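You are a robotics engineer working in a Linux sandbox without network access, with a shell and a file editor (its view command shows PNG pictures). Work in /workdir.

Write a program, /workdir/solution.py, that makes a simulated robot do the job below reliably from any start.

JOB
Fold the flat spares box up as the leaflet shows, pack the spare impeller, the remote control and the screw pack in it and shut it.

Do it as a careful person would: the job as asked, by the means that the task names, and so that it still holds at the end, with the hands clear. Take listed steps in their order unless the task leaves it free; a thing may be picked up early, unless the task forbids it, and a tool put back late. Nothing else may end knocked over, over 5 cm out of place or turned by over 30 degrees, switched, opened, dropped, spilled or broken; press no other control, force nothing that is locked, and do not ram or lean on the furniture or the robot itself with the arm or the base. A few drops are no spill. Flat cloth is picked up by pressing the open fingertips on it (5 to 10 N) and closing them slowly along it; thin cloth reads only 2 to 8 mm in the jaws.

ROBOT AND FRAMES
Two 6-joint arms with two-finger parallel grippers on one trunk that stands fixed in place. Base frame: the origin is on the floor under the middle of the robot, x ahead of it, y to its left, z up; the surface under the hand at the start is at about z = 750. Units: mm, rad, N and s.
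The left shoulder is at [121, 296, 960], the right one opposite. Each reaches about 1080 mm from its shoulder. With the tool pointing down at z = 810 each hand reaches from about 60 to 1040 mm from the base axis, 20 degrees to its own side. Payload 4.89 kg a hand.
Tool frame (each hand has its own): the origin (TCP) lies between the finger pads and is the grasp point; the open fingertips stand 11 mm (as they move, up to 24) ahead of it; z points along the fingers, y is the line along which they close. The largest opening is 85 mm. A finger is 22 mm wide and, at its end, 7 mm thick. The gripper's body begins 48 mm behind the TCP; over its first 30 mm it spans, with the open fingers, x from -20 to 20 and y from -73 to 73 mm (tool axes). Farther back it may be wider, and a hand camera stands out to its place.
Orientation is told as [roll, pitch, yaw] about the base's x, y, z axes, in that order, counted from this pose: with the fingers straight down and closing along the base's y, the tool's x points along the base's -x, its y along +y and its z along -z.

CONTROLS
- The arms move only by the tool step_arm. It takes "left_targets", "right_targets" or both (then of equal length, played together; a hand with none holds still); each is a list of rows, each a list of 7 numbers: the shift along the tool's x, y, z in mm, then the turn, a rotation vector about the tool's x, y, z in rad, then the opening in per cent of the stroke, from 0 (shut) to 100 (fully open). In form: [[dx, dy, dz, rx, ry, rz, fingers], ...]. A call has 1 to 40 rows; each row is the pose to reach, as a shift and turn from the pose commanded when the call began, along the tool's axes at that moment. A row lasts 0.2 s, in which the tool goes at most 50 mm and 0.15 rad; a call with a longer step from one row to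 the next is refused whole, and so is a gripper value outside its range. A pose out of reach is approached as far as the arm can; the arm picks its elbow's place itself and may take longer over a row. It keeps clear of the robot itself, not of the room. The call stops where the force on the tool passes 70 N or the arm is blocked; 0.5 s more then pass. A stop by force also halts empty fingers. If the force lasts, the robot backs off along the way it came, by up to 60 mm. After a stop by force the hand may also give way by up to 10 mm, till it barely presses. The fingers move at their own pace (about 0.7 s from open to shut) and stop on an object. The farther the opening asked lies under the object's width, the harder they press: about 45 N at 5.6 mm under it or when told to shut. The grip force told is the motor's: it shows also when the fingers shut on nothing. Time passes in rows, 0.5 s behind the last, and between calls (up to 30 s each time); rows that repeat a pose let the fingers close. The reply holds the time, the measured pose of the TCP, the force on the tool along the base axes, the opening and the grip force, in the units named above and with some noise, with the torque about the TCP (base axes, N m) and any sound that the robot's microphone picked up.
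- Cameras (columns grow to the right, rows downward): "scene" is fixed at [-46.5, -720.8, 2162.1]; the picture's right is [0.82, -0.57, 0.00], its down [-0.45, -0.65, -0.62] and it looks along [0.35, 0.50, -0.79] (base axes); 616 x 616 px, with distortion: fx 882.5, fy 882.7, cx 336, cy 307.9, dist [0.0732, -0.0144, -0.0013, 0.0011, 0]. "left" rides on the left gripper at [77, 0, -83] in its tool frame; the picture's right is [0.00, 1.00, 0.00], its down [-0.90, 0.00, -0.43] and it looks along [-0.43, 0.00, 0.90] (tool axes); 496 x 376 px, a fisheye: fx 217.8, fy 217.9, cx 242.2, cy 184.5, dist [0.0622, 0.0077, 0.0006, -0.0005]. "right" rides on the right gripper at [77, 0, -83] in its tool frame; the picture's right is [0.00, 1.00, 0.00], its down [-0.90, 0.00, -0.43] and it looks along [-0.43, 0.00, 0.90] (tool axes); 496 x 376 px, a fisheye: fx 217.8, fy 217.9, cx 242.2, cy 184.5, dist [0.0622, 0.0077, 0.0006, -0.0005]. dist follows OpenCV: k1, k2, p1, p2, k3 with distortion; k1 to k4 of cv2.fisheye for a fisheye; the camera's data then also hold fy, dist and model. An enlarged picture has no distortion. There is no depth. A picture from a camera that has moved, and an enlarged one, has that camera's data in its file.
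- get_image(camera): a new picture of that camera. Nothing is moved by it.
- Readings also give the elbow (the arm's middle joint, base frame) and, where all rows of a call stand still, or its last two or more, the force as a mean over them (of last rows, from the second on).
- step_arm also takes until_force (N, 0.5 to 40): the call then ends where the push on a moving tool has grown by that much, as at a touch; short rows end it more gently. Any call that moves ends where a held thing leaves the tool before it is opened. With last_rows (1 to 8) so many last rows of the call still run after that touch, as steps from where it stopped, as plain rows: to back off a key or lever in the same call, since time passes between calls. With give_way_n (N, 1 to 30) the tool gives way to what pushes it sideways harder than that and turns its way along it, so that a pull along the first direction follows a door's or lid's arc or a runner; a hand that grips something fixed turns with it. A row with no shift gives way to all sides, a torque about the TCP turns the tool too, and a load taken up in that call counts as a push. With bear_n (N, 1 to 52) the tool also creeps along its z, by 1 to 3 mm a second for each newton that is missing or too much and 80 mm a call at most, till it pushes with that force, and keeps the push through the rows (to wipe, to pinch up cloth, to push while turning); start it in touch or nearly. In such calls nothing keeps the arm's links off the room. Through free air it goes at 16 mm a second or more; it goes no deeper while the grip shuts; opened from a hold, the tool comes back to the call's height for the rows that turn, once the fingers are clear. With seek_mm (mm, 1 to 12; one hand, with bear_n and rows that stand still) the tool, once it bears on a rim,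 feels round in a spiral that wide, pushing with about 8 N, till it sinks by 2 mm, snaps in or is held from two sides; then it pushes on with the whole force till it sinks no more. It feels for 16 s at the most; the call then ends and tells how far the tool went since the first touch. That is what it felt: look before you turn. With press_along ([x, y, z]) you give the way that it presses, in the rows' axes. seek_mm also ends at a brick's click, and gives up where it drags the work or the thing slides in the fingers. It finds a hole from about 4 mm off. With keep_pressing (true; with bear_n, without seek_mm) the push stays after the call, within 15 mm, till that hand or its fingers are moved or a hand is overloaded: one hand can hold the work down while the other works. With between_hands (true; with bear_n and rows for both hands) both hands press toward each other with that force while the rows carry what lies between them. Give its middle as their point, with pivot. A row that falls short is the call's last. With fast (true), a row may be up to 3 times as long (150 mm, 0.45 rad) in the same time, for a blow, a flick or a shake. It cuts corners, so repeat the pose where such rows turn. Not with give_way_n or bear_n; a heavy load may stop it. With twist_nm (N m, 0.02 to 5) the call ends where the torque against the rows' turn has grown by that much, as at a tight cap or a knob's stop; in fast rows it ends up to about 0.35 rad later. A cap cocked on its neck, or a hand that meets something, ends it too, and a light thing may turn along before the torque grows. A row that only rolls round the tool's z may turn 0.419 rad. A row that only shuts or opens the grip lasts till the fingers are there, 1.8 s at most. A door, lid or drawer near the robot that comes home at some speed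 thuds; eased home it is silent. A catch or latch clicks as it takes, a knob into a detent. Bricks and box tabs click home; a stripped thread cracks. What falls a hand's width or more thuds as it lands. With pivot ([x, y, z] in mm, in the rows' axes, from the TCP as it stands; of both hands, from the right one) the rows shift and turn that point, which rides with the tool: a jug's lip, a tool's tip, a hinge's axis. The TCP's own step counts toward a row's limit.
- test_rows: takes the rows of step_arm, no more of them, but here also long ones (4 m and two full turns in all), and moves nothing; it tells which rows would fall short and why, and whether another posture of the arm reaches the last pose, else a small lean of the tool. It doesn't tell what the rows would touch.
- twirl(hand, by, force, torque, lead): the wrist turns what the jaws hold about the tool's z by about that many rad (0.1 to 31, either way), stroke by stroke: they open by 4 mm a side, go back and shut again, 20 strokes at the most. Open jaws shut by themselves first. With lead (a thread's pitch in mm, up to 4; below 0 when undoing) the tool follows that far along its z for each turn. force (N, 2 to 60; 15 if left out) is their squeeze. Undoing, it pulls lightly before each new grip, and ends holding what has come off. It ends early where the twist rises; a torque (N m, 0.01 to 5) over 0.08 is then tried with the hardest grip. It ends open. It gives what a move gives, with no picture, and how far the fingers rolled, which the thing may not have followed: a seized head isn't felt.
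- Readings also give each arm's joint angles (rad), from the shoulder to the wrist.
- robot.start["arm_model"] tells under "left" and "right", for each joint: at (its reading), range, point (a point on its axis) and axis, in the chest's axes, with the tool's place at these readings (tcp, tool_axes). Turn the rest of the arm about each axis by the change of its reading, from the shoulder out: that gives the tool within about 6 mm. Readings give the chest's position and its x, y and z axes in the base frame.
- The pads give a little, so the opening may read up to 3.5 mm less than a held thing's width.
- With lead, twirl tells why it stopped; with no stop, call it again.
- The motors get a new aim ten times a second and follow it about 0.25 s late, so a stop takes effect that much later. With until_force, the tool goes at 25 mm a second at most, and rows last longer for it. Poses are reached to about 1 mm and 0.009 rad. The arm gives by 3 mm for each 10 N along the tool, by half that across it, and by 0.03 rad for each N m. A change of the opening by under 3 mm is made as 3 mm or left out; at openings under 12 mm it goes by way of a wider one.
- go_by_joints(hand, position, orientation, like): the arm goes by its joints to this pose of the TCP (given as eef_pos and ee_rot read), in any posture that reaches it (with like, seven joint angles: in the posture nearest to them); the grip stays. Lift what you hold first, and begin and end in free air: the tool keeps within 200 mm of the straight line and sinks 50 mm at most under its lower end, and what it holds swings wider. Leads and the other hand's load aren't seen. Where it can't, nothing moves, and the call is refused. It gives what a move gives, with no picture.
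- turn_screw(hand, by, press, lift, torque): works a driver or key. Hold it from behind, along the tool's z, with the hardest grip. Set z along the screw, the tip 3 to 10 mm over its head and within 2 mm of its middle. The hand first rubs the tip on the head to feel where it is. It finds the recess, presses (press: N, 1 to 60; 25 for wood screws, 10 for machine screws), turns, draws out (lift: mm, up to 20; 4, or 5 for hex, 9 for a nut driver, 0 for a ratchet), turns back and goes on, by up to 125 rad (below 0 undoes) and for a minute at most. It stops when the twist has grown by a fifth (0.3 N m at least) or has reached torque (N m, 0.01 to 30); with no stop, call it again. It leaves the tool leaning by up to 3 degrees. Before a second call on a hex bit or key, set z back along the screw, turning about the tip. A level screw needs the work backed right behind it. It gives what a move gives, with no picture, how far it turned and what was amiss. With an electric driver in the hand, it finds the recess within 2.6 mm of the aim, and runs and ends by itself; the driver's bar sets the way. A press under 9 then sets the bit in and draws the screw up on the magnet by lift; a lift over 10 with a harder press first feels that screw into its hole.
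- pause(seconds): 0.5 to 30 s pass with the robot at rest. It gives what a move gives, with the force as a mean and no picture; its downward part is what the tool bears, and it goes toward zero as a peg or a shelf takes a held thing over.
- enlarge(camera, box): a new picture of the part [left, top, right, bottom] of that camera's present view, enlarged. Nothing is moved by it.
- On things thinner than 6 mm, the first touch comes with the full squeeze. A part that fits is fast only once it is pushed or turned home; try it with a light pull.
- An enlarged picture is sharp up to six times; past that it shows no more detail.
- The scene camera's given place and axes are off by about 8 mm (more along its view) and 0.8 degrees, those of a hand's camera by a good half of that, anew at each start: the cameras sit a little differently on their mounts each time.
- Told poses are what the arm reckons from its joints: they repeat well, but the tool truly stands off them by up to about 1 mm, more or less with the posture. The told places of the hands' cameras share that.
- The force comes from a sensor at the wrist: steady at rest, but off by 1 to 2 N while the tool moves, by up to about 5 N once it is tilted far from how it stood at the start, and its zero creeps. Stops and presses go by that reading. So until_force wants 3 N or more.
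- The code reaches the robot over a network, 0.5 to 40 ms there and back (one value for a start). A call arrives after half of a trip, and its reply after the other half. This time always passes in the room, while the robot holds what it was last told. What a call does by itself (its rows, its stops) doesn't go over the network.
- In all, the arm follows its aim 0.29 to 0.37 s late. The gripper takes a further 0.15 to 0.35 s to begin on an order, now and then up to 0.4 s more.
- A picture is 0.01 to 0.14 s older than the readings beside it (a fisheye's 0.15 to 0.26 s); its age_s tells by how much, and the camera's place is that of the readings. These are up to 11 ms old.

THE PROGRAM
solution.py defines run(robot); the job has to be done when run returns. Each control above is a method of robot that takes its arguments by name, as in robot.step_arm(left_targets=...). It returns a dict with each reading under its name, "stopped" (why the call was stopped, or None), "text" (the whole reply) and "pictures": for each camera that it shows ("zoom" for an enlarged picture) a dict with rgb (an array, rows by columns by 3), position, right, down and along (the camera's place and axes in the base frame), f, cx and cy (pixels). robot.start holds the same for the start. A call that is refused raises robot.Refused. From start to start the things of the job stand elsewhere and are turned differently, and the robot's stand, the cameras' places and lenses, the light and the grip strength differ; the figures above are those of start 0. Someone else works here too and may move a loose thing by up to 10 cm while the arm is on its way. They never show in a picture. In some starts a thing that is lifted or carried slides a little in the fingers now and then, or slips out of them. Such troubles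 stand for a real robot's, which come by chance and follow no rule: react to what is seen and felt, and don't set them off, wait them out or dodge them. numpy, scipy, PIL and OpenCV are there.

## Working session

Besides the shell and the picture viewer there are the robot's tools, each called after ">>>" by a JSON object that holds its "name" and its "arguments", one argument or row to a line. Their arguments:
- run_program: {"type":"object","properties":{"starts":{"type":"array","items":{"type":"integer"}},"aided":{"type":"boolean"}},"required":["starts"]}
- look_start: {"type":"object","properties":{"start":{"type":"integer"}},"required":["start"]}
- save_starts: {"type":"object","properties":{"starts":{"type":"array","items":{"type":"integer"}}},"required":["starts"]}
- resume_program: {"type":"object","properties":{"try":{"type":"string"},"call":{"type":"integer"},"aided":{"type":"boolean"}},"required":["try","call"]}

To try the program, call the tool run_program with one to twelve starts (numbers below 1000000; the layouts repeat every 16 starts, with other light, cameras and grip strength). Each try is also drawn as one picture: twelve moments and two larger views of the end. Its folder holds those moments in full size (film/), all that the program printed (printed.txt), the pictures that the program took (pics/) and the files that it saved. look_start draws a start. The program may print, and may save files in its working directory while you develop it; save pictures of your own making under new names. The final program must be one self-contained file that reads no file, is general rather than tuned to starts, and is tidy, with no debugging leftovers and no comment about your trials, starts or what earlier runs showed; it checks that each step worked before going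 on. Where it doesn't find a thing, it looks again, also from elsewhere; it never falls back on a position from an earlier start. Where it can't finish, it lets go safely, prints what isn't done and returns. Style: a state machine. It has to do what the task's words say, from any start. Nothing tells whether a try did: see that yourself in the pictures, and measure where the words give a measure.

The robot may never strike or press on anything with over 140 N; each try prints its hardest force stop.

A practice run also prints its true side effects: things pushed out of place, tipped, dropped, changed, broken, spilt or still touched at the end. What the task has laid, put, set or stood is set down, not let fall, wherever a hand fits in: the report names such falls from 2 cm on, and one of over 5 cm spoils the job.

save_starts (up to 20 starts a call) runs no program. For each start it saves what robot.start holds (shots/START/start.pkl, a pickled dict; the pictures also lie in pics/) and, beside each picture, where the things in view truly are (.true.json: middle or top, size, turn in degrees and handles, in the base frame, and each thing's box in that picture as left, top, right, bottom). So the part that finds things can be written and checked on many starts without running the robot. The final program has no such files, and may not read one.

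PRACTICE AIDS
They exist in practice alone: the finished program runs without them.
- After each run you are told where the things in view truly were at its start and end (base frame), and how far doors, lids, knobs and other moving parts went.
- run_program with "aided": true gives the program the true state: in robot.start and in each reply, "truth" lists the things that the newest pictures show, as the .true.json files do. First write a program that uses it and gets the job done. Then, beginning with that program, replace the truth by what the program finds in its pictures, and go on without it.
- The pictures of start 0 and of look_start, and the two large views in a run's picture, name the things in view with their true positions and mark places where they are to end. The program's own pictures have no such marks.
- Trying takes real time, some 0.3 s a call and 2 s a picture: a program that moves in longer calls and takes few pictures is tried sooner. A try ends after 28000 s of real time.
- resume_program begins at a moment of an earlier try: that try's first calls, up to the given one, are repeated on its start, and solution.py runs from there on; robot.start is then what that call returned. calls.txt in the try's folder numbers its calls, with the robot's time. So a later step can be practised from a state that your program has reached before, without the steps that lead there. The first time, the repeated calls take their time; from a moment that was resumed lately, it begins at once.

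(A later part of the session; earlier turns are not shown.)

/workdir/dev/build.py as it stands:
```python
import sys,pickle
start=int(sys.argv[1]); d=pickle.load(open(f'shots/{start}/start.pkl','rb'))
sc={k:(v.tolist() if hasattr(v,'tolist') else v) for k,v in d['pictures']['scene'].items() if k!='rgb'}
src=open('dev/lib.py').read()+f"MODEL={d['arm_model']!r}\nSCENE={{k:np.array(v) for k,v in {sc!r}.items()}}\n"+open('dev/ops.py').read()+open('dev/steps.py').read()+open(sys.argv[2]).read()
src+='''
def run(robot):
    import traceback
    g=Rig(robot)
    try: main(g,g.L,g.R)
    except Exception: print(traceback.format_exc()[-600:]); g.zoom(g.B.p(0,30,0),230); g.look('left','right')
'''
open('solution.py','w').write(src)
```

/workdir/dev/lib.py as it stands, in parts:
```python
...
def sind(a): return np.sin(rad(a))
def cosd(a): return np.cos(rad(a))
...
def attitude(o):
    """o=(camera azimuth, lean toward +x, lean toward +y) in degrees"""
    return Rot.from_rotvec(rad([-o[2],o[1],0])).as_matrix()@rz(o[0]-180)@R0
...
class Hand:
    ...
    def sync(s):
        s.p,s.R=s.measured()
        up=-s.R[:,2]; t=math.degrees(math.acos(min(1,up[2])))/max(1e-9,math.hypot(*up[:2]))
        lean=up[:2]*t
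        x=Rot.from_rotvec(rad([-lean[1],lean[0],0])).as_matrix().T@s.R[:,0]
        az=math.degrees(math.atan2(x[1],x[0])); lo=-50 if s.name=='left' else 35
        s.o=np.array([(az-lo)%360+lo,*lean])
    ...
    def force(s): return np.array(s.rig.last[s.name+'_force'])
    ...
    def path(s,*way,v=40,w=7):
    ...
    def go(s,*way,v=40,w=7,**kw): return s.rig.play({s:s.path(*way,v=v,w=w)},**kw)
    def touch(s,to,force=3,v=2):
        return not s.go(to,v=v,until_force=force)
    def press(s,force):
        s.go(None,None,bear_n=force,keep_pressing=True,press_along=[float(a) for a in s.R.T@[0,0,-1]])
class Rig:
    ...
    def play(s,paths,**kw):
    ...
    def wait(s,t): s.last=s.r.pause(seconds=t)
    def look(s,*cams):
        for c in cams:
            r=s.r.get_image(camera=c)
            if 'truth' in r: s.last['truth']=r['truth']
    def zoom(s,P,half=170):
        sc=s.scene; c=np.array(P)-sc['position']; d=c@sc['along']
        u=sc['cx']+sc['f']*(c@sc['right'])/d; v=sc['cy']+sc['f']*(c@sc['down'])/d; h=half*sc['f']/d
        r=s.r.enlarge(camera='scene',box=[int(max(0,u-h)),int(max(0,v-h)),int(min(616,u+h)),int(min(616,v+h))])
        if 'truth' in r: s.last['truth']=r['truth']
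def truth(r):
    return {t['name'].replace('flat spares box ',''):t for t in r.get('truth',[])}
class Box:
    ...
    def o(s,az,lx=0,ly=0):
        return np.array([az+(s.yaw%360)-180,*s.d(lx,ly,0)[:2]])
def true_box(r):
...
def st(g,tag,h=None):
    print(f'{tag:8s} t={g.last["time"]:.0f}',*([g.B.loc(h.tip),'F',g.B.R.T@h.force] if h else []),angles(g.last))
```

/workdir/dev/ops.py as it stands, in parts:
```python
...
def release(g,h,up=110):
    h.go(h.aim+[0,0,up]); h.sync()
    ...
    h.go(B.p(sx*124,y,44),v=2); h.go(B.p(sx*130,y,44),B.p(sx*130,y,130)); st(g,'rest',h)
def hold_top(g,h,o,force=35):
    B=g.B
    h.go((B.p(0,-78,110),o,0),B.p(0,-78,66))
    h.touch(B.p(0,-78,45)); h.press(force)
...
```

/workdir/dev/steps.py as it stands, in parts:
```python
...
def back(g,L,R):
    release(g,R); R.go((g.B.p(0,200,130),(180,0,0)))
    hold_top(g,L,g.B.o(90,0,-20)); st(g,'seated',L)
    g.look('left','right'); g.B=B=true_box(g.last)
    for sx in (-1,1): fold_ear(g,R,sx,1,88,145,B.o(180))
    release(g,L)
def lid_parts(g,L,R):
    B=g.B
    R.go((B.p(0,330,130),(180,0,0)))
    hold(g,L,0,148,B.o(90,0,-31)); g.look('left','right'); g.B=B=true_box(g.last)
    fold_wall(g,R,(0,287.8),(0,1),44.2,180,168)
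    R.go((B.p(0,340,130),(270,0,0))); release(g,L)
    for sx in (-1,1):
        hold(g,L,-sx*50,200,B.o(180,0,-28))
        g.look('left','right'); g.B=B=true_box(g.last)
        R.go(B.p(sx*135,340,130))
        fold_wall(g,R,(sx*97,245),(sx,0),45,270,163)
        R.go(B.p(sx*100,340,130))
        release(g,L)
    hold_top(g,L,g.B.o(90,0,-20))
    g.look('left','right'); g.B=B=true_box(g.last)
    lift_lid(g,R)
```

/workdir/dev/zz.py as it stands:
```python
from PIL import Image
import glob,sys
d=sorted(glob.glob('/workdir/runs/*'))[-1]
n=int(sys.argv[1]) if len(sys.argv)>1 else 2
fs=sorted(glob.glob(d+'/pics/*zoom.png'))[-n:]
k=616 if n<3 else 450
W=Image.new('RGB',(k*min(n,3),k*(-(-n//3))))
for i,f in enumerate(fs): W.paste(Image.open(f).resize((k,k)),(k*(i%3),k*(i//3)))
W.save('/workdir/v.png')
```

>>> {"name": "resume_program", "arguments": {
  "try": "038_start3",
  "call": 210,
  "aided": true
}}

```text
start 3: the program ran to its end; ended at 458 s after 22 calls; force stops 0; side effects: kit box lid is still touched; kit box right dust is still touched; picture: runs/039_start3/film.png
truly, at the start (base frame, mm): flat spares box middle [619.0, 110.0, 751.0], turned 156.0 degrees; spare impeller middle [980.0, 269.0, 760.0], turned -56.0 degrees; flat spares box inside top [618.0, 108.0, 753.0], turned 156.0 degrees; remote control middle [641.0, 405.0, 758.0], turned -117.0 degrees; screw pack middle [742.0, 425.0, 760.0], turned 108.0 degrees; flat spares box right front ear middle [545.0, 260.0, 751.0], turned to -0.0 degrees (shut 90.0, open 0.0); flat spares box lid middle [533.0, -83.0, 751.0], turned to 0.0 degrees (shut 90.0, open 0.0); flat spares box back wall middle [575.0, 11.0, 751.0], turned to -0.0 degrees (shut 90.0, open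 0.0); flat spares box left lid wing middle [639.0, -134.0, 751.0], turned to 0.0 degrees (shut 90.0, open 0.0); flat spares box right lid wing middle [425.0, -39.0, 751.0], turned to 0.0 degrees (shut 90.0, open 0.0); flat spares box left back ear middle [692.0, -40.0, 751.0], turned to 0.0 degrees (shut 90.0, open 0.0); flat spares box lid flap middle [493.0, -173.0, 751.0], turned to 0.0 degrees (shut 90.0, open 0.0); flat spares box right back ear middle [458.0, 64.0, 751.0], turned to 0.0 degrees (shut 90.0, open 0.0); flat spares box inner wall middle [687.0, 263.0, 751.0], turned to -0.0 degrees (shut 90.0, open 0.0); flat spares box wall top middle [675.0, 236.0, 751.0], turned to -0.0 degrees (shut 90.0, open 0.0); flat spares box front wall middle [663.0, 209.0, 751.0], turned to -0.0 degrees (shut 90.0, open 0.0)
truly, at the end (base frame, mm): flat spares box middle [610.0, -93.0, 751.0], turned -158.0 degrees; spare impeller middle [980.0, 269.0, 760.0], turned -56.0 degrees; flat spares box inside top [611.0, -94.0, 753.0], turned -158.0 degrees; remote control middle [641.0, 405.0, 758.0], turned -117.0 degrees; screw pack middle [742.0, 425.0, 760.0], turned 108.0 degrees; flat spares box left lid wing middle [720.0, -71.0, 860.0], turned to 50.4 degrees (shut 90.0, open 0.0); flat spares box right lid wing middle [525.0, -146.0, 857.0], turned to 84.3 degrees (shut 90.0, open 0.0); flat spares box right side middle [516.0, -131.0, 778.0], turned to 88.8 degrees (shut 90.0, open 0.0); flat spares box lid middle [624.0, -126.0, 866.0], turned to 35.9 degrees (shut 90.0, open 0.0); flat spares box right front ear middle [514.0, -47.0, 779.0], turned to 89.6 degrees (shut 90.0, open 0.0); flat spares box left side middle [705.0, -55.0, 778.0], turned to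 88.8 degrees (shut 90.0, open 0.0); flat spares box wall top middle [581.0, -20.0, 805.0], turned to 80.3 degrees (shut 90.0, open 0.0); flat spares box back wall middle [641.0, -168.0, 778.0], turned to 90.5 degrees (shut 90.0, open 0.0); flat spares box lid flap middle [600.0, -67.0, 915.0], turned to 89.3 degrees (shut 90.0, open 0.0); flat spares box inner wall middle [583.0, -23.0, 780.0], turned to 98.8 degrees (shut 90.0, open 0.0); flat spares box front wall middle [580.0, -17.0, 778.0], turned to 89.5 degrees (shut 90.0, open 0.0)
truly, parts that move: flat spares box right front ear turns from 90 (shut) to 0 (open) degrees: -0 at the start, -0 to 90.6 on the way, 89.6 at the end; flat spares box lid turns from 90 (shut) to 0 (open) degrees: 0 at the start, 0 to 37.2 on the way, 35.9 at the end; flat spares box back wall turns from 90 (shut) to 0 (open) degrees: -0 at the start, -0 to 90.5 on the way, 90.5 at the end; flat spares box left lid wing turns from 90 (shut) to 0 (open) degrees: 0 at the start, 0 to 67 on the way, 50.4 at the end; flat spares box right lid wing turns from 90 (shut) to 0 (open) degrees: 0 at the start, 0 to 105.3 on the way, 84.3 at the end; flat spares box left back ear turns from 90 (shut) to 0 (open) degrees: 0 at the start, 0 to 90 on the way, 90 at the end; flat spares box lid flap turns from 90 (shut) to 0 (open) degrees: 0 at the start, 0 to 97.7 on the way, 89.3 at the end; flat spares box right back ear turns from 90 (shut) to 0 (open) degrees: 0 at the start, 0 to 89.6 on the way, 89.5 at the end
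```

```bash
cd /workdir; d=$(ls -d runs/* | tail -1); cat $d/log.txt | sed 's/ lfe=9.//; s/ rfe=9.//; s/ iw=99//; s/ wt=80//; s/ .be=..//g; s/ fw=90//'; python3 dev/zz.py 3
```

```text
astride  t=437 [-106.3  245.2   74.6] F [-1.5 -0.8 -0.7] bw=38 llw=50 ls=89 lid=3 lf=89 rs=89 box(622,-118,1;181,t0)
up       t=441 [-106.5   58.8  180.9] F [-1.3  0.4  0.4] bw=88 llw=50 ls=89 lid=10 lf=89 rs=89 box(622,-118,1;181,t0)
30       t=444 [-106.8   22.4  140.7] F [-1.3  0.6  1.7] bw=90 llw=50 ls=89 lid=29 lf=89 rlw=50 rs=89 box(623,-118,1;181,t0)
left     t=450 [145.    3.8 120.6] F [ 1.3  0.1 -1. ] bw=90 llw=50 ls=89 lid=19 lf=89 rlw=50 rs=89 box(620,-103,0;187,t0)
squeezed t=453 [-70.6  22.7 140.4] F [-5.9  0.2 -0.5] bw=83 llw=67 ls=89 lid=18 lf=89 rlw=95 rs=89 box(602,-88,1;192,t0)
         t=453 [104.2   3.2 121.3] F [ 5.3 -0.1 -0.5] bw=83 llw=67 ls=89 lid=18 lf=89 rlw=95 rs=89 box(602,-88,1;192,t0)
down     t=455 [-69.3   6.7 122.6] F [-2.8  1.4  3.2] bw=89 llw=60 ls=89 lid=25 lf=89 rlw=102 rs=89 box(603,-94,1;197,t0)
         t=455 [103.4 -11.3 101.4] F [ 4.4 -0.6  0. ] bw=89 llw=60 ls=89 lid=25 lf=89 rlw=102 rs=89 box(603,-94,1;197,t0)
down     t=457 [-69.3  -4.5 103.9] F [-2.6  3.3  7.9] llw=51 ls=89 lid=37 lf=89 rlw=105 rs=89 box(606,-98,1;202,t0)
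         t=457 [103.5 -20.9  76.8] F [ 4.2 -2.3 -1.6] llw=51 ls=89 lid=37 lf=89 rlw=105 rs=89 box(606,-98,1;202,t0)
   ! stopped in row 3 (right hand): the held thing left the tool; the commanded pose is now the measured one
^^^^^
  File "solution.py", line 323, in shut
    g.play({R:R.path(corner_pt(B,90,58,94,108),corner_pt(B,90,58,94,115,20),v=4),L:L.path(wing_pt(B,58,108),wing_pt(B,58,135),v=4)}); g.look('scene'); st(g,'let go',R)
    ~~~~~~^^^^^^^^^^^^^^^^^^^^^^^^^^^^^^^^^^^^^^^^^^^^^^^^^^^^^^^^^^^^^^^^^^^^^^^^^^^^^^^^^^^^^^^^^^^^^^^^^^^^^^^^^^^^^^^^^^^^^^^^^^
  File "solution.py", line 123, in play
    if s.last['stopped'] and 'as was asked' not in s.last['stopped']: raise RuntimeError('stop')
                                                                      ^^^^^^^^^^^^^^^^^^^^^^^^^^
RuntimeError: stop
```

View /workdir/v.png

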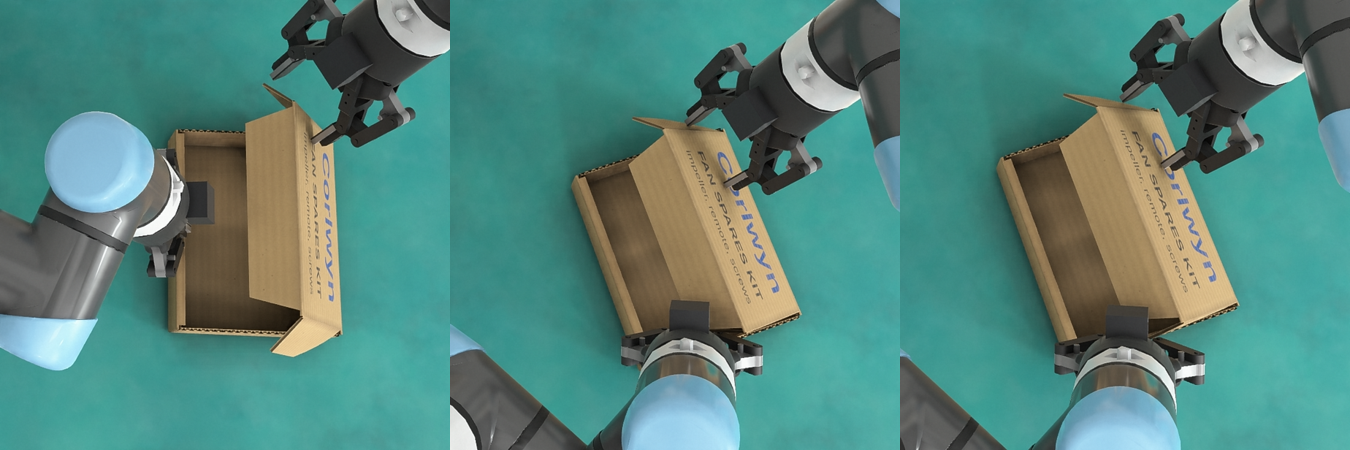

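```bash
cd /workdir
grep -E ' (26[6-9]|27[0-2])\.' runs/032_start3/calls.txt | tr '\n' ';'
python3 - <<'E'
s=open('dev/ops.py').read()
s=s[:s.index("def hold_top")]+'''def hold_top(g,h,lean=45,force=30):
    B=g.B; y=-79.5+11*cosd(lean); z=56+11*sind(lean)
    h.go((B.p(0,y,z+50),B.o(90,0,-lean),0),B.p(0,y,z+8))
    h.touch(B.p(0,y,z-10)); h.press(force)
def flap_grip(B,a,lf,up,gap):
    d=a+lf; p=np.array([81.5,1.5])+207.3*np.array([cosd(a),sind(a)])+up*np.array([cosd(d),sind(d)])
    return (B.p(0,*p),B.o(180,0,90-d),gap)
def lift_lid(g,h,lf=64,to=88):
    B=g.B
    h.go(flap_grip(B,0,lf,110,36),flap_grip(B,0,lf,22,36)); h.go(flap_grip(B,0,lf,22,0)); st(g,'grip',h)
    h.go(*[flap_grip(B,a,lf,22,0) for a in np.linspace(2,to,30)]); g.wait(3); g.look('scene'); st(g,'lifted',h)
    h.go(*[flap_grip(B,a,lf,22,0) for a in np.linspace(to,42,10)])
    h.go(flap_grip(B,42,lf,22,36)); h.go(flap_grip(B,42,lf,80,36)); g.look('scene'); st(g,'rest',h)
def on_lid(bw,lid,r):
    a=bw+lid
    return np.array([81.5+53.2*cosd(bw)+r*cosd(a)+1.5*sind(a),1.5+53.2*sind(bw)+r*sind(a)-1.5*cosd(a)])
HULL=np.array([(sx*x,sy*y,-z) for x,y,z in ((11,7,0),(7,12.5,6.5)) for sx in (1,-1) for sy in (1,-1)])
def lid_pt(B,bw,lid,r,lean,az=270,clear=0):
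    """shut fingers behind the lid"""
    a=bw+lid; o=B.o(az,0,lean); n=np.array([sind(a),-cosd(a)])
    if a<90-lean: p=on_lid(bw,lid,154.5)+np.array([cosd(lean),-sind(lean)])*(11+clear)-np.array([sind(lean),cosd(lean)])*np.interp(a,[30,70],[28,21])
    else: p=on_lid(bw,lid,r)+n*(clear+(HULL@attitude(o).T@B.d(0,*n)).max())
    return (B.p(0,*p),o,0)
def astride(B,lid,gap=62,lean=None,r=52):
    """one finger on the lid, the other behind the back wall"""
    U=on_lid(90,lid,r)
    if lean is None: lean=np.degrees(np.arccos((83-U[0])/gap))
    return (B.p(0,*(U+gap/2*np.array([cosd(lean),-sind(lean)]))),B.o(180,0,lean),gap)
def tween(K,n):
    K=np.array(K,float); return [a+(b-a)*f for a,b in zip(K,K[1:]) for f in np.linspace(0,1,n+1)[1:]]
def flap_pt(B,lid,d,r,clear=0):
    p=np.array([81.5-153.1*sind(lid),54.7+153.1*cosd(lid)])+r*np.array([cosd(d),sind(d)])+clear*np.array([sind(d),-cosd(d)])
    return (B.p(0,p[0]-10,p[1]-4.6),B.o(90,0,-25),0)
def shut(g,L,R):
    B=g.B; p=lid_pt(B,30,0,0,35,270,30)
    R.go((p[0]+[0,0,130],*p[1:]),p); R.go(lid_pt(B,30,0,0,35,270,5),v=8)
    R.go(*[lid_pt(B,*k) for k in tween([(30,0,132,35),(50,2,132,28),(70,6,132,18),(88,10,132,15)],6)]); g.look('scene'); st(g,'up',R)
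    R.go(*[lid_pt(B,*k) for k in tween([(88,10,132,15,270),(90,17,95,20,270),(90,25,60,25,270),(90,42,55,30,225),(90,57,52,30,180)],7)]); g.look('scene'); st(g,'57',R)
    assert truth(g.last).get('lid',{'now':0})['now']<70
    R.go(*[astride(B,57,gap,30) for gap in np.linspace(12,62,12)],None,None); R.go(astride(B,57),w=2); st(g,'astride',R)
    g.zoom(B.p(0,0,60),230)
    L.go(L.aim+B.d(0,-8,16)); L.sync(); L.go(B.p(0,-135,85)); st(g,'free',L)
    g.play({R:R.path(astride(B,66),v=2),L:L.path(flap_pt(B,66,205,60,10),flap_pt(B,66,205,35,10),v=20)}); g.look('scene'); st(g,'66',L)
    L.go(*[flap_pt(B,66,d,35) for d in np.linspace(215,264,12)]); st(g,'tucked',L); st(g,'',R)
    K=tween([(66,264,35),(73,267,27),(78,268,18)],5)
    g.play({R:R.path(*[astride(B,k[0]) for k in K]),L:L.path(*[flap_pt(B,*k) for k in K])}); st(g,'78',L); st(g,'',R)
    L.go(B.p(0,-100,72),B.p(0,-150,110)); st(g,'away',R)
    g.zoom(B.p(0,0,60),230)
    for a in (83,88,91,94,97):
        R.go(astride(B,a),v=2); st(g,str(a),R)
        if R.force[2]>20: break
    g.wait(6); st(g,'held',R)
    R.go(R.aim+B.d(0,6,12),v=2); st(g,'off',R)
    R.go(R.aim+B.d(0,40,80)); g.wait(20); g.look('scene','right'); st(g,'end',R)
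    g.zoom(B.p(0,0,60),230)
'''
open('dev/ops.py','w').write(s)
s=open('dev/steps.py').read()
s=s.replace("hold_top(g,L,g.B.o(90,0,-20))","hold_top(g,L)").replace("44.2,180,168","44.2,180,116,secs=3").replace("45,270,163","45,270,161")
open('dev/steps.py','w').write(s)
E
cat > dev/m9.py <<'E'
def main(g,L,R):
    g.look('scene','left','right'); g.B=B=true_box(g.last)
    release(g,L); lid_parts(g,L,R)
    shut(g,L,R)
E
python3 dev/build.py 3 dev/m9.py;python3 dev/dry.py 3 r
```

```text
126 266.4 s pause;127 269.2 s step_arm;128 270.4 s step_arm;129 270.5 s enlarge;   near 23 links-links [('right', array([ 662., -365.,  788.]))]
   near 23 links-links [('right', array([ 709., -365.,  885.]))]
   near 23 links-links [('right', array([ 578., -365.,  788.]))]
   near 23 links-links [('right', array([ 531., -365.,  885.]))]
time 209.20000000000002
```

```bash
cd /workdir && cat dev/lib.py
```

```text
import json, time, math
import numpy as np, cv2
from scipy.spatial.transform import Rotation as Rot
np.set_printoptions(precision=1,suppress=True,linewidth=160)
LOG=open('log.txt','w')
_print=print
def print(*a):
    _print(*a,file=LOG); LOG.flush()
R0=np.diag([-1.,1.,-1.])
TIP=23.6
rad=np.radians
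def sind(a): return np.sin(rad(a))
def cosd(a): return np.cos(rad(a))
def rz(a): return Rot.from_euler('z',a,degrees=True).as_matrix()
def attitude(o):
    """o=(camera azimuth, lean toward +x, lean toward +y) in degrees"""
    return Rot.from_rotvec(rad([-o[2],o[1],0])).as_matrix()@rz(o[0]-180)@R0
def reach(gap):
    """fingertip ahead of TCP at that opening"""
    return TIP-57*(math.sqrt(1-(5.5/57)**2)-math.sqrt(1-((gap/2-5.5)/57)**2))*0.96
class Arm:
    """Kinematics and capsule hull of one arm."""
    def __init__(s,model,chest):
        k=[0,1,3,4,5,6]; s.k=k
        s.at=np.array(model['at'])[k]; s.range=np.array(model['range'])[k]
        s.pt=np.array(model['point'],float)[k]+chest; s.ax=np.array(model['axis'],float)[k]
        s.ax/=np.linalg.norm(s.ax,axis=1)[:,None]
        s.tcp=np.array(model['tcp'],float)+chest; s.Rt=Rot.from_matrix(np.array(model['tool_axes']).T).as_matrix()
    def fk(s,q):
        R=np.eye(3); t=np.zeros(3); P=[];A=[]
        for p,a,Q in zip(s.pt,s.ax,Rot.from_rotvec(s.ax*(q-s.at)[:,None]).as_matrix()):
            P.append(R@p+t); A.append(R@a); t=t+R@(p-Q@p); R=R@Q
        return np.array(P),np.array(A),R@s.tcp+t,R@s.Rt
    def ik(s,q,p,R):
        for _ in range(30):
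            P,A,t,Rt=s.fk(q); e=np.r_[p-t,300*Rot.from_matrix(R@Rt.T).as_rotvec()]
            if np.linalg.norm(e)<.5: break
            J=np.r_[np.cross(A,t-P).T,300*A.T]
            d=np.linalg.solve(J.T@J+25*np.eye(6),J.T@e); q=q+d*min(1,.3/np.abs(d).max())
        return q,np.linalg.norm(e)
    def hull(s,q,gap):
        P,A,t,R=s.fk(q); x,y,z=R.T; w=t-242*z
        side=(P[1]-P[0])/np.linalg.norm(P[1]-P[0]); lat=(P[4]-P[3])/np.linalg.norm(P[4]-P[3]); fw=(w-P[4])/np.linalg.norm(w-P[4])
        e1=P[2]+side*138; h=gap/2
        return dict(upper=(P[1],e1,55),elbow=(e1,P[2],62),fore=(P[2],P[3],45),w1=(P[3]-lat*15,P[4],45),w2=(P[4]-fw*15,w,45),w3=(w-z*15,t-125*z,43),
            links=(t-70*z-y*(45+h*.25),t-70*z+y*(45+h*.25),24),knuck=(t-30*z-y*(12+h),t-30*z+y*(12+h),19),cam=(t-120*z+30*x,t-99*z+80*x,22),block=(t-112*z-42*x,t-92*z-42*x,18),
            f1=(t-20*z+y*(h+3),t+8*z+y*(h+3),12),f2=(t-20*z-y*(h+3),t+8*z-y*(h+3),12))
def beads(H):
    f=np.linspace(0,1,12)[:,None]
    return np.concatenate([a+(b-a)*f for a,b,r in H.values()]),np.repeat([r for a,b,r in H.values()],12),np.repeat(list(H),12)
def clearance(HL,HR):
    (a,ra,na),(b,rb,nb)=beads(HL),beads(HR)
    D=np.linalg.norm(a[:,None]-b[None],axis=2)-ra[:,None]-rb[None]
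    i,j=np.unravel_index(D.argmin(),D.shape); return D[i,j],f'{na[i]}-{nb[j]}'
class Hand:
    def __init__(s,rig,name):
        s.rig=rig; s.name=name; s.gap=min(85,rig.last[name+'_opening']); s.o=np.array([180.,0,0])
        if s.gap<2: s.gap=0
        s.sync()
    def measured(s):
        L=s.rig.last
        return np.array(L[s.name+'_eef_pos'],float), Rot.from_euler('xyz',L[s.name+'_ee_rot']).as_matrix()@R0
    def sync(s):
        s.p,s.R=s.measured()
        up=-s.R[:,2]; t=math.degrees(math.acos(min(1,up[2])))/max(1e-9,math.hypot(*up[:2]))
        lean=up[:2]*t
        x=Rot.from_rotvec(rad([-lean[1],lean[0],0])).as_matrix().T@s.R[:,0]
        az=math.degrees(math.atan2(x[1],x[0])); lo=-50 if s.name=='left' else 35
        s.o=np.array([(az-lo)%360+lo,*lean])
    @property
    def force(s): return np.array(s.rig.last[s.name+'_force'])
    @property
    def tip(s):
        p,R=s.measured(); return p+R[:,2]*reach(s.gap)
    @property
    def aim(s): return s.p+s.R[:,2]*reach(s.gap)
    def path(s,*way,v=40,w=7):
        cur=(s.aim,s.o,s.gap); out=[]
        for wp in way:
            if not isinstance(wp,tuple): wp=(wp,)
            wp=(*wp,None,None)[:3]
            nxt=tuple(c if a is None else np.array(a,float) for a,c in zip(wp,cur))
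            n=max(1,math.ceil(max(np.linalg.norm(nxt[0]-cur[0])/v,np.linalg.norm(nxt[1]-cur[1])/w)-1e-6))
            for i in range(1,n+1):
                t,o,gap=(a+(b-a)*i/n for a,b in zip(cur,nxt))
                R=attitude(o); out.append((t-R[:,2]*reach(float(gap)),R,float(gap),o))
            cur=nxt
        return out
    def go(s,*way,v=40,w=7,**kw): return s.rig.play({s:s.path(*way,v=v,w=w)},**kw)
    def touch(s,to,force=3,v=2):
        return not s.go(to,v=v,until_force=force)
    def press(s,force):
        s.go(None,None,bear_n=force,keep_pressing=True,press_along=[float(a) for a in s.R.T@[0,0,-1]])
class Rig:
    def __init__(s,robot):
        s.r=robot; s.last=robot.start; s.L=Hand(s,'left'); s.R=Hand(s,'right'); s.T={}
        s.arms={h:Arm(MODEL[h.name],np.array([0,0,960.])) for h in (s.L,s.R)}; s.scene=SCENE
    def guard(s,paths,n):
        q={h:np.array(s.last[h.name+'_joint angles'])[a.k] for h,a in s.arms.items()}
        H={h:a.hull(q[h],h.gap) for h,a in s.arms.items()}; worst=(1e9,'')
        for i in sorted({*range(0,n,3),n-1}):
            for h,p in paths.items():
                q[h],e=s.arms[h].ik(q[h],p[i][0],p[i][1]); H[h]=s.arms[h].hull(q[h],p[i][2])
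                if e>2 or abs(q[h][5])>3.03: raise RuntimeError(f'reach {h.name} {e} {q[h]}')
                b,r,nm=beads(H[h]); j=(b[:,1]+r).argmax()
                if b[j,1]+r[j]>545 and h.aim[1]<300: print('   wall?',nm[j],b[j,1]+r[j])
            worst=min(worst,clearance(H[s.L],H[s.R]))
        if worst[0]<25: print(f'   near {worst[0]:.0f} {worst[1]}',[(h.name,g_[-1][0].round()) for h,g_ in paths.items()])
        if worst[0]<3: raise RuntimeError('arms')
    def play(s,paths,**kw):
        n=max(len(p) for p in paths.values())
        paths={h:p+[p[-1]]*(n-len(p)) for h,p in paths.items()}
        s.guard(paths,n)
        k=-(-n//40); m=-(-n//k)
        for i in range(0,n,m):
            args={h.name+'_targets':[[*map(float,h.R.T@(q-h.p)),*map(float,Rot.from_matrix(h.R.T@R).as_rotvec()),min(100,g/0.85)] for q,R,g,o in p[i:i+m]] for h,p in paths.items()}
            s.last=s.r.step_arm(**args,**kw)
            extra=[l[:200] for l in s.last['text'].split('\n') if l and not l.startswith(('time','left_','right_','chest','left joints','right joints','truth','stops')) and 'as was asked' not in l]
            if extra: print('   !',*extra)
            for h,p in paths.items(): h.p,h.R,h.gap,h.o=p[i:i+m][-1]
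            if s.last['stopped'] or 'bear_n' in kw:
                for h in paths: h.sync()
            if s.last['stopped'] and 'as was asked' not in s.last['stopped']: raise RuntimeError('stop')
            if s.last['stopped']: return False
        return True
    def wait(s,t): s.last=s.r.pause(seconds=t)
    def look(s,*cams):
        for c in cams:
            r=s.r.get_image(camera=c)
            if 'truth' in r: s.last['truth']=r['truth']
    def zoom(s,P,half=170):
        sc=s.scene; c=np.array(P)-sc['position']; d=c@sc['along']
        u=sc['cx']+sc['f']*(c@sc['right'])/d; v=sc['cy']+sc['f']*(c@sc['down'])/d; h=half*sc['f']/d
        r=s.r.enlarge(camera='scene',box=[int(max(0,u-h)),int(max(0,v-h)),int(min(616,u+h)),int(min(616,v+h))])
        if 'truth' in r: s.last['truth']=r['truth']
def truth(r):
    return {t['name'].replace('flat spares box ',''):t for t in r.get('truth',[])}
class Box:
    def __init__(s,c,yaw): s.c=np.array([c[0],c[1],750.]); s.yaw=yaw; s.R=rz(yaw)
    def p(s,x,y,z): return s.c+s.R@np.array([x,y,z],float)
    def d(s,x,y,z): return s.R@np.array([x,y,z],float)
    def loc(s,p): return s.R.T@(np.asarray(p)-s.c)
    def o(s,az,lx=0,ly=0):
        return np.array([az+(s.yaw%360)-180,*s.d(lx,ly,0)[:2]])
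def true_box(r):
    T=truth(r); A=[];Bp=[]
    for n,q in (('left side',(-101.5,0)),('right side',(101.5,0)),('front wall',(0,-81.5)),('back wall',(0,81.5))):
        if n in T: A.append(q); Bp.append(T[n]['pivot'][:2])
    if 'lid' in T and abs(T['lid']['pivot'][2]-751.5)<1.6 and abs(T['lid']['centre'][2]-751.5)<2: A.append((0,211.3)); Bp.append(T['lid']['centre'][:2])
    b=T['flat spares box']; yaw=b['yaw']
    A.append((0,0)); Bp.append(b['centre'][:2]); A=np.array(A,float); Bp=np.array(Bp)
    if len(A)>=4:
        a=A-A.mean(0); c=Bp-Bp.mean(0); y2=np.degrees(np.arctan2((a[:,0]*c[:,1]-a[:,1]*c[:,0]).sum(),(a*c).sum()))
        yaw+=np.clip((y2-yaw+180)%360-180,-.5,.5)
    return Box(Bp.mean(0)-rz(yaw)[:2,:2]@A.mean(0),yaw%360)
def angles(r):
    T=truth(r); b=T.get('flat spares box')
    ab=lambda n:''.join(w[0] for w in n.split()) if ' ' in n else n
    return ' '.join(f"{ab(n)}={t['now']:.0f}" for n,t in sorted(T.items()) if 'now' in t and abs(t['now'])>0.5)+(f" box({b['centre'][0]:.0f},{b['centre'][1]:.0f},{b['centre'][2]-751:.0f};{b['yaw']%360:.0f},t{b['tilt']})" if b else '')
def st(g,tag,h=None):
    print(f'{tag:8s} t={g.last["time"]:.0f}',*([g.B.loc(h.tip),'F',g.B.R.T@h.force] if h else []),angles(g.last))
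```

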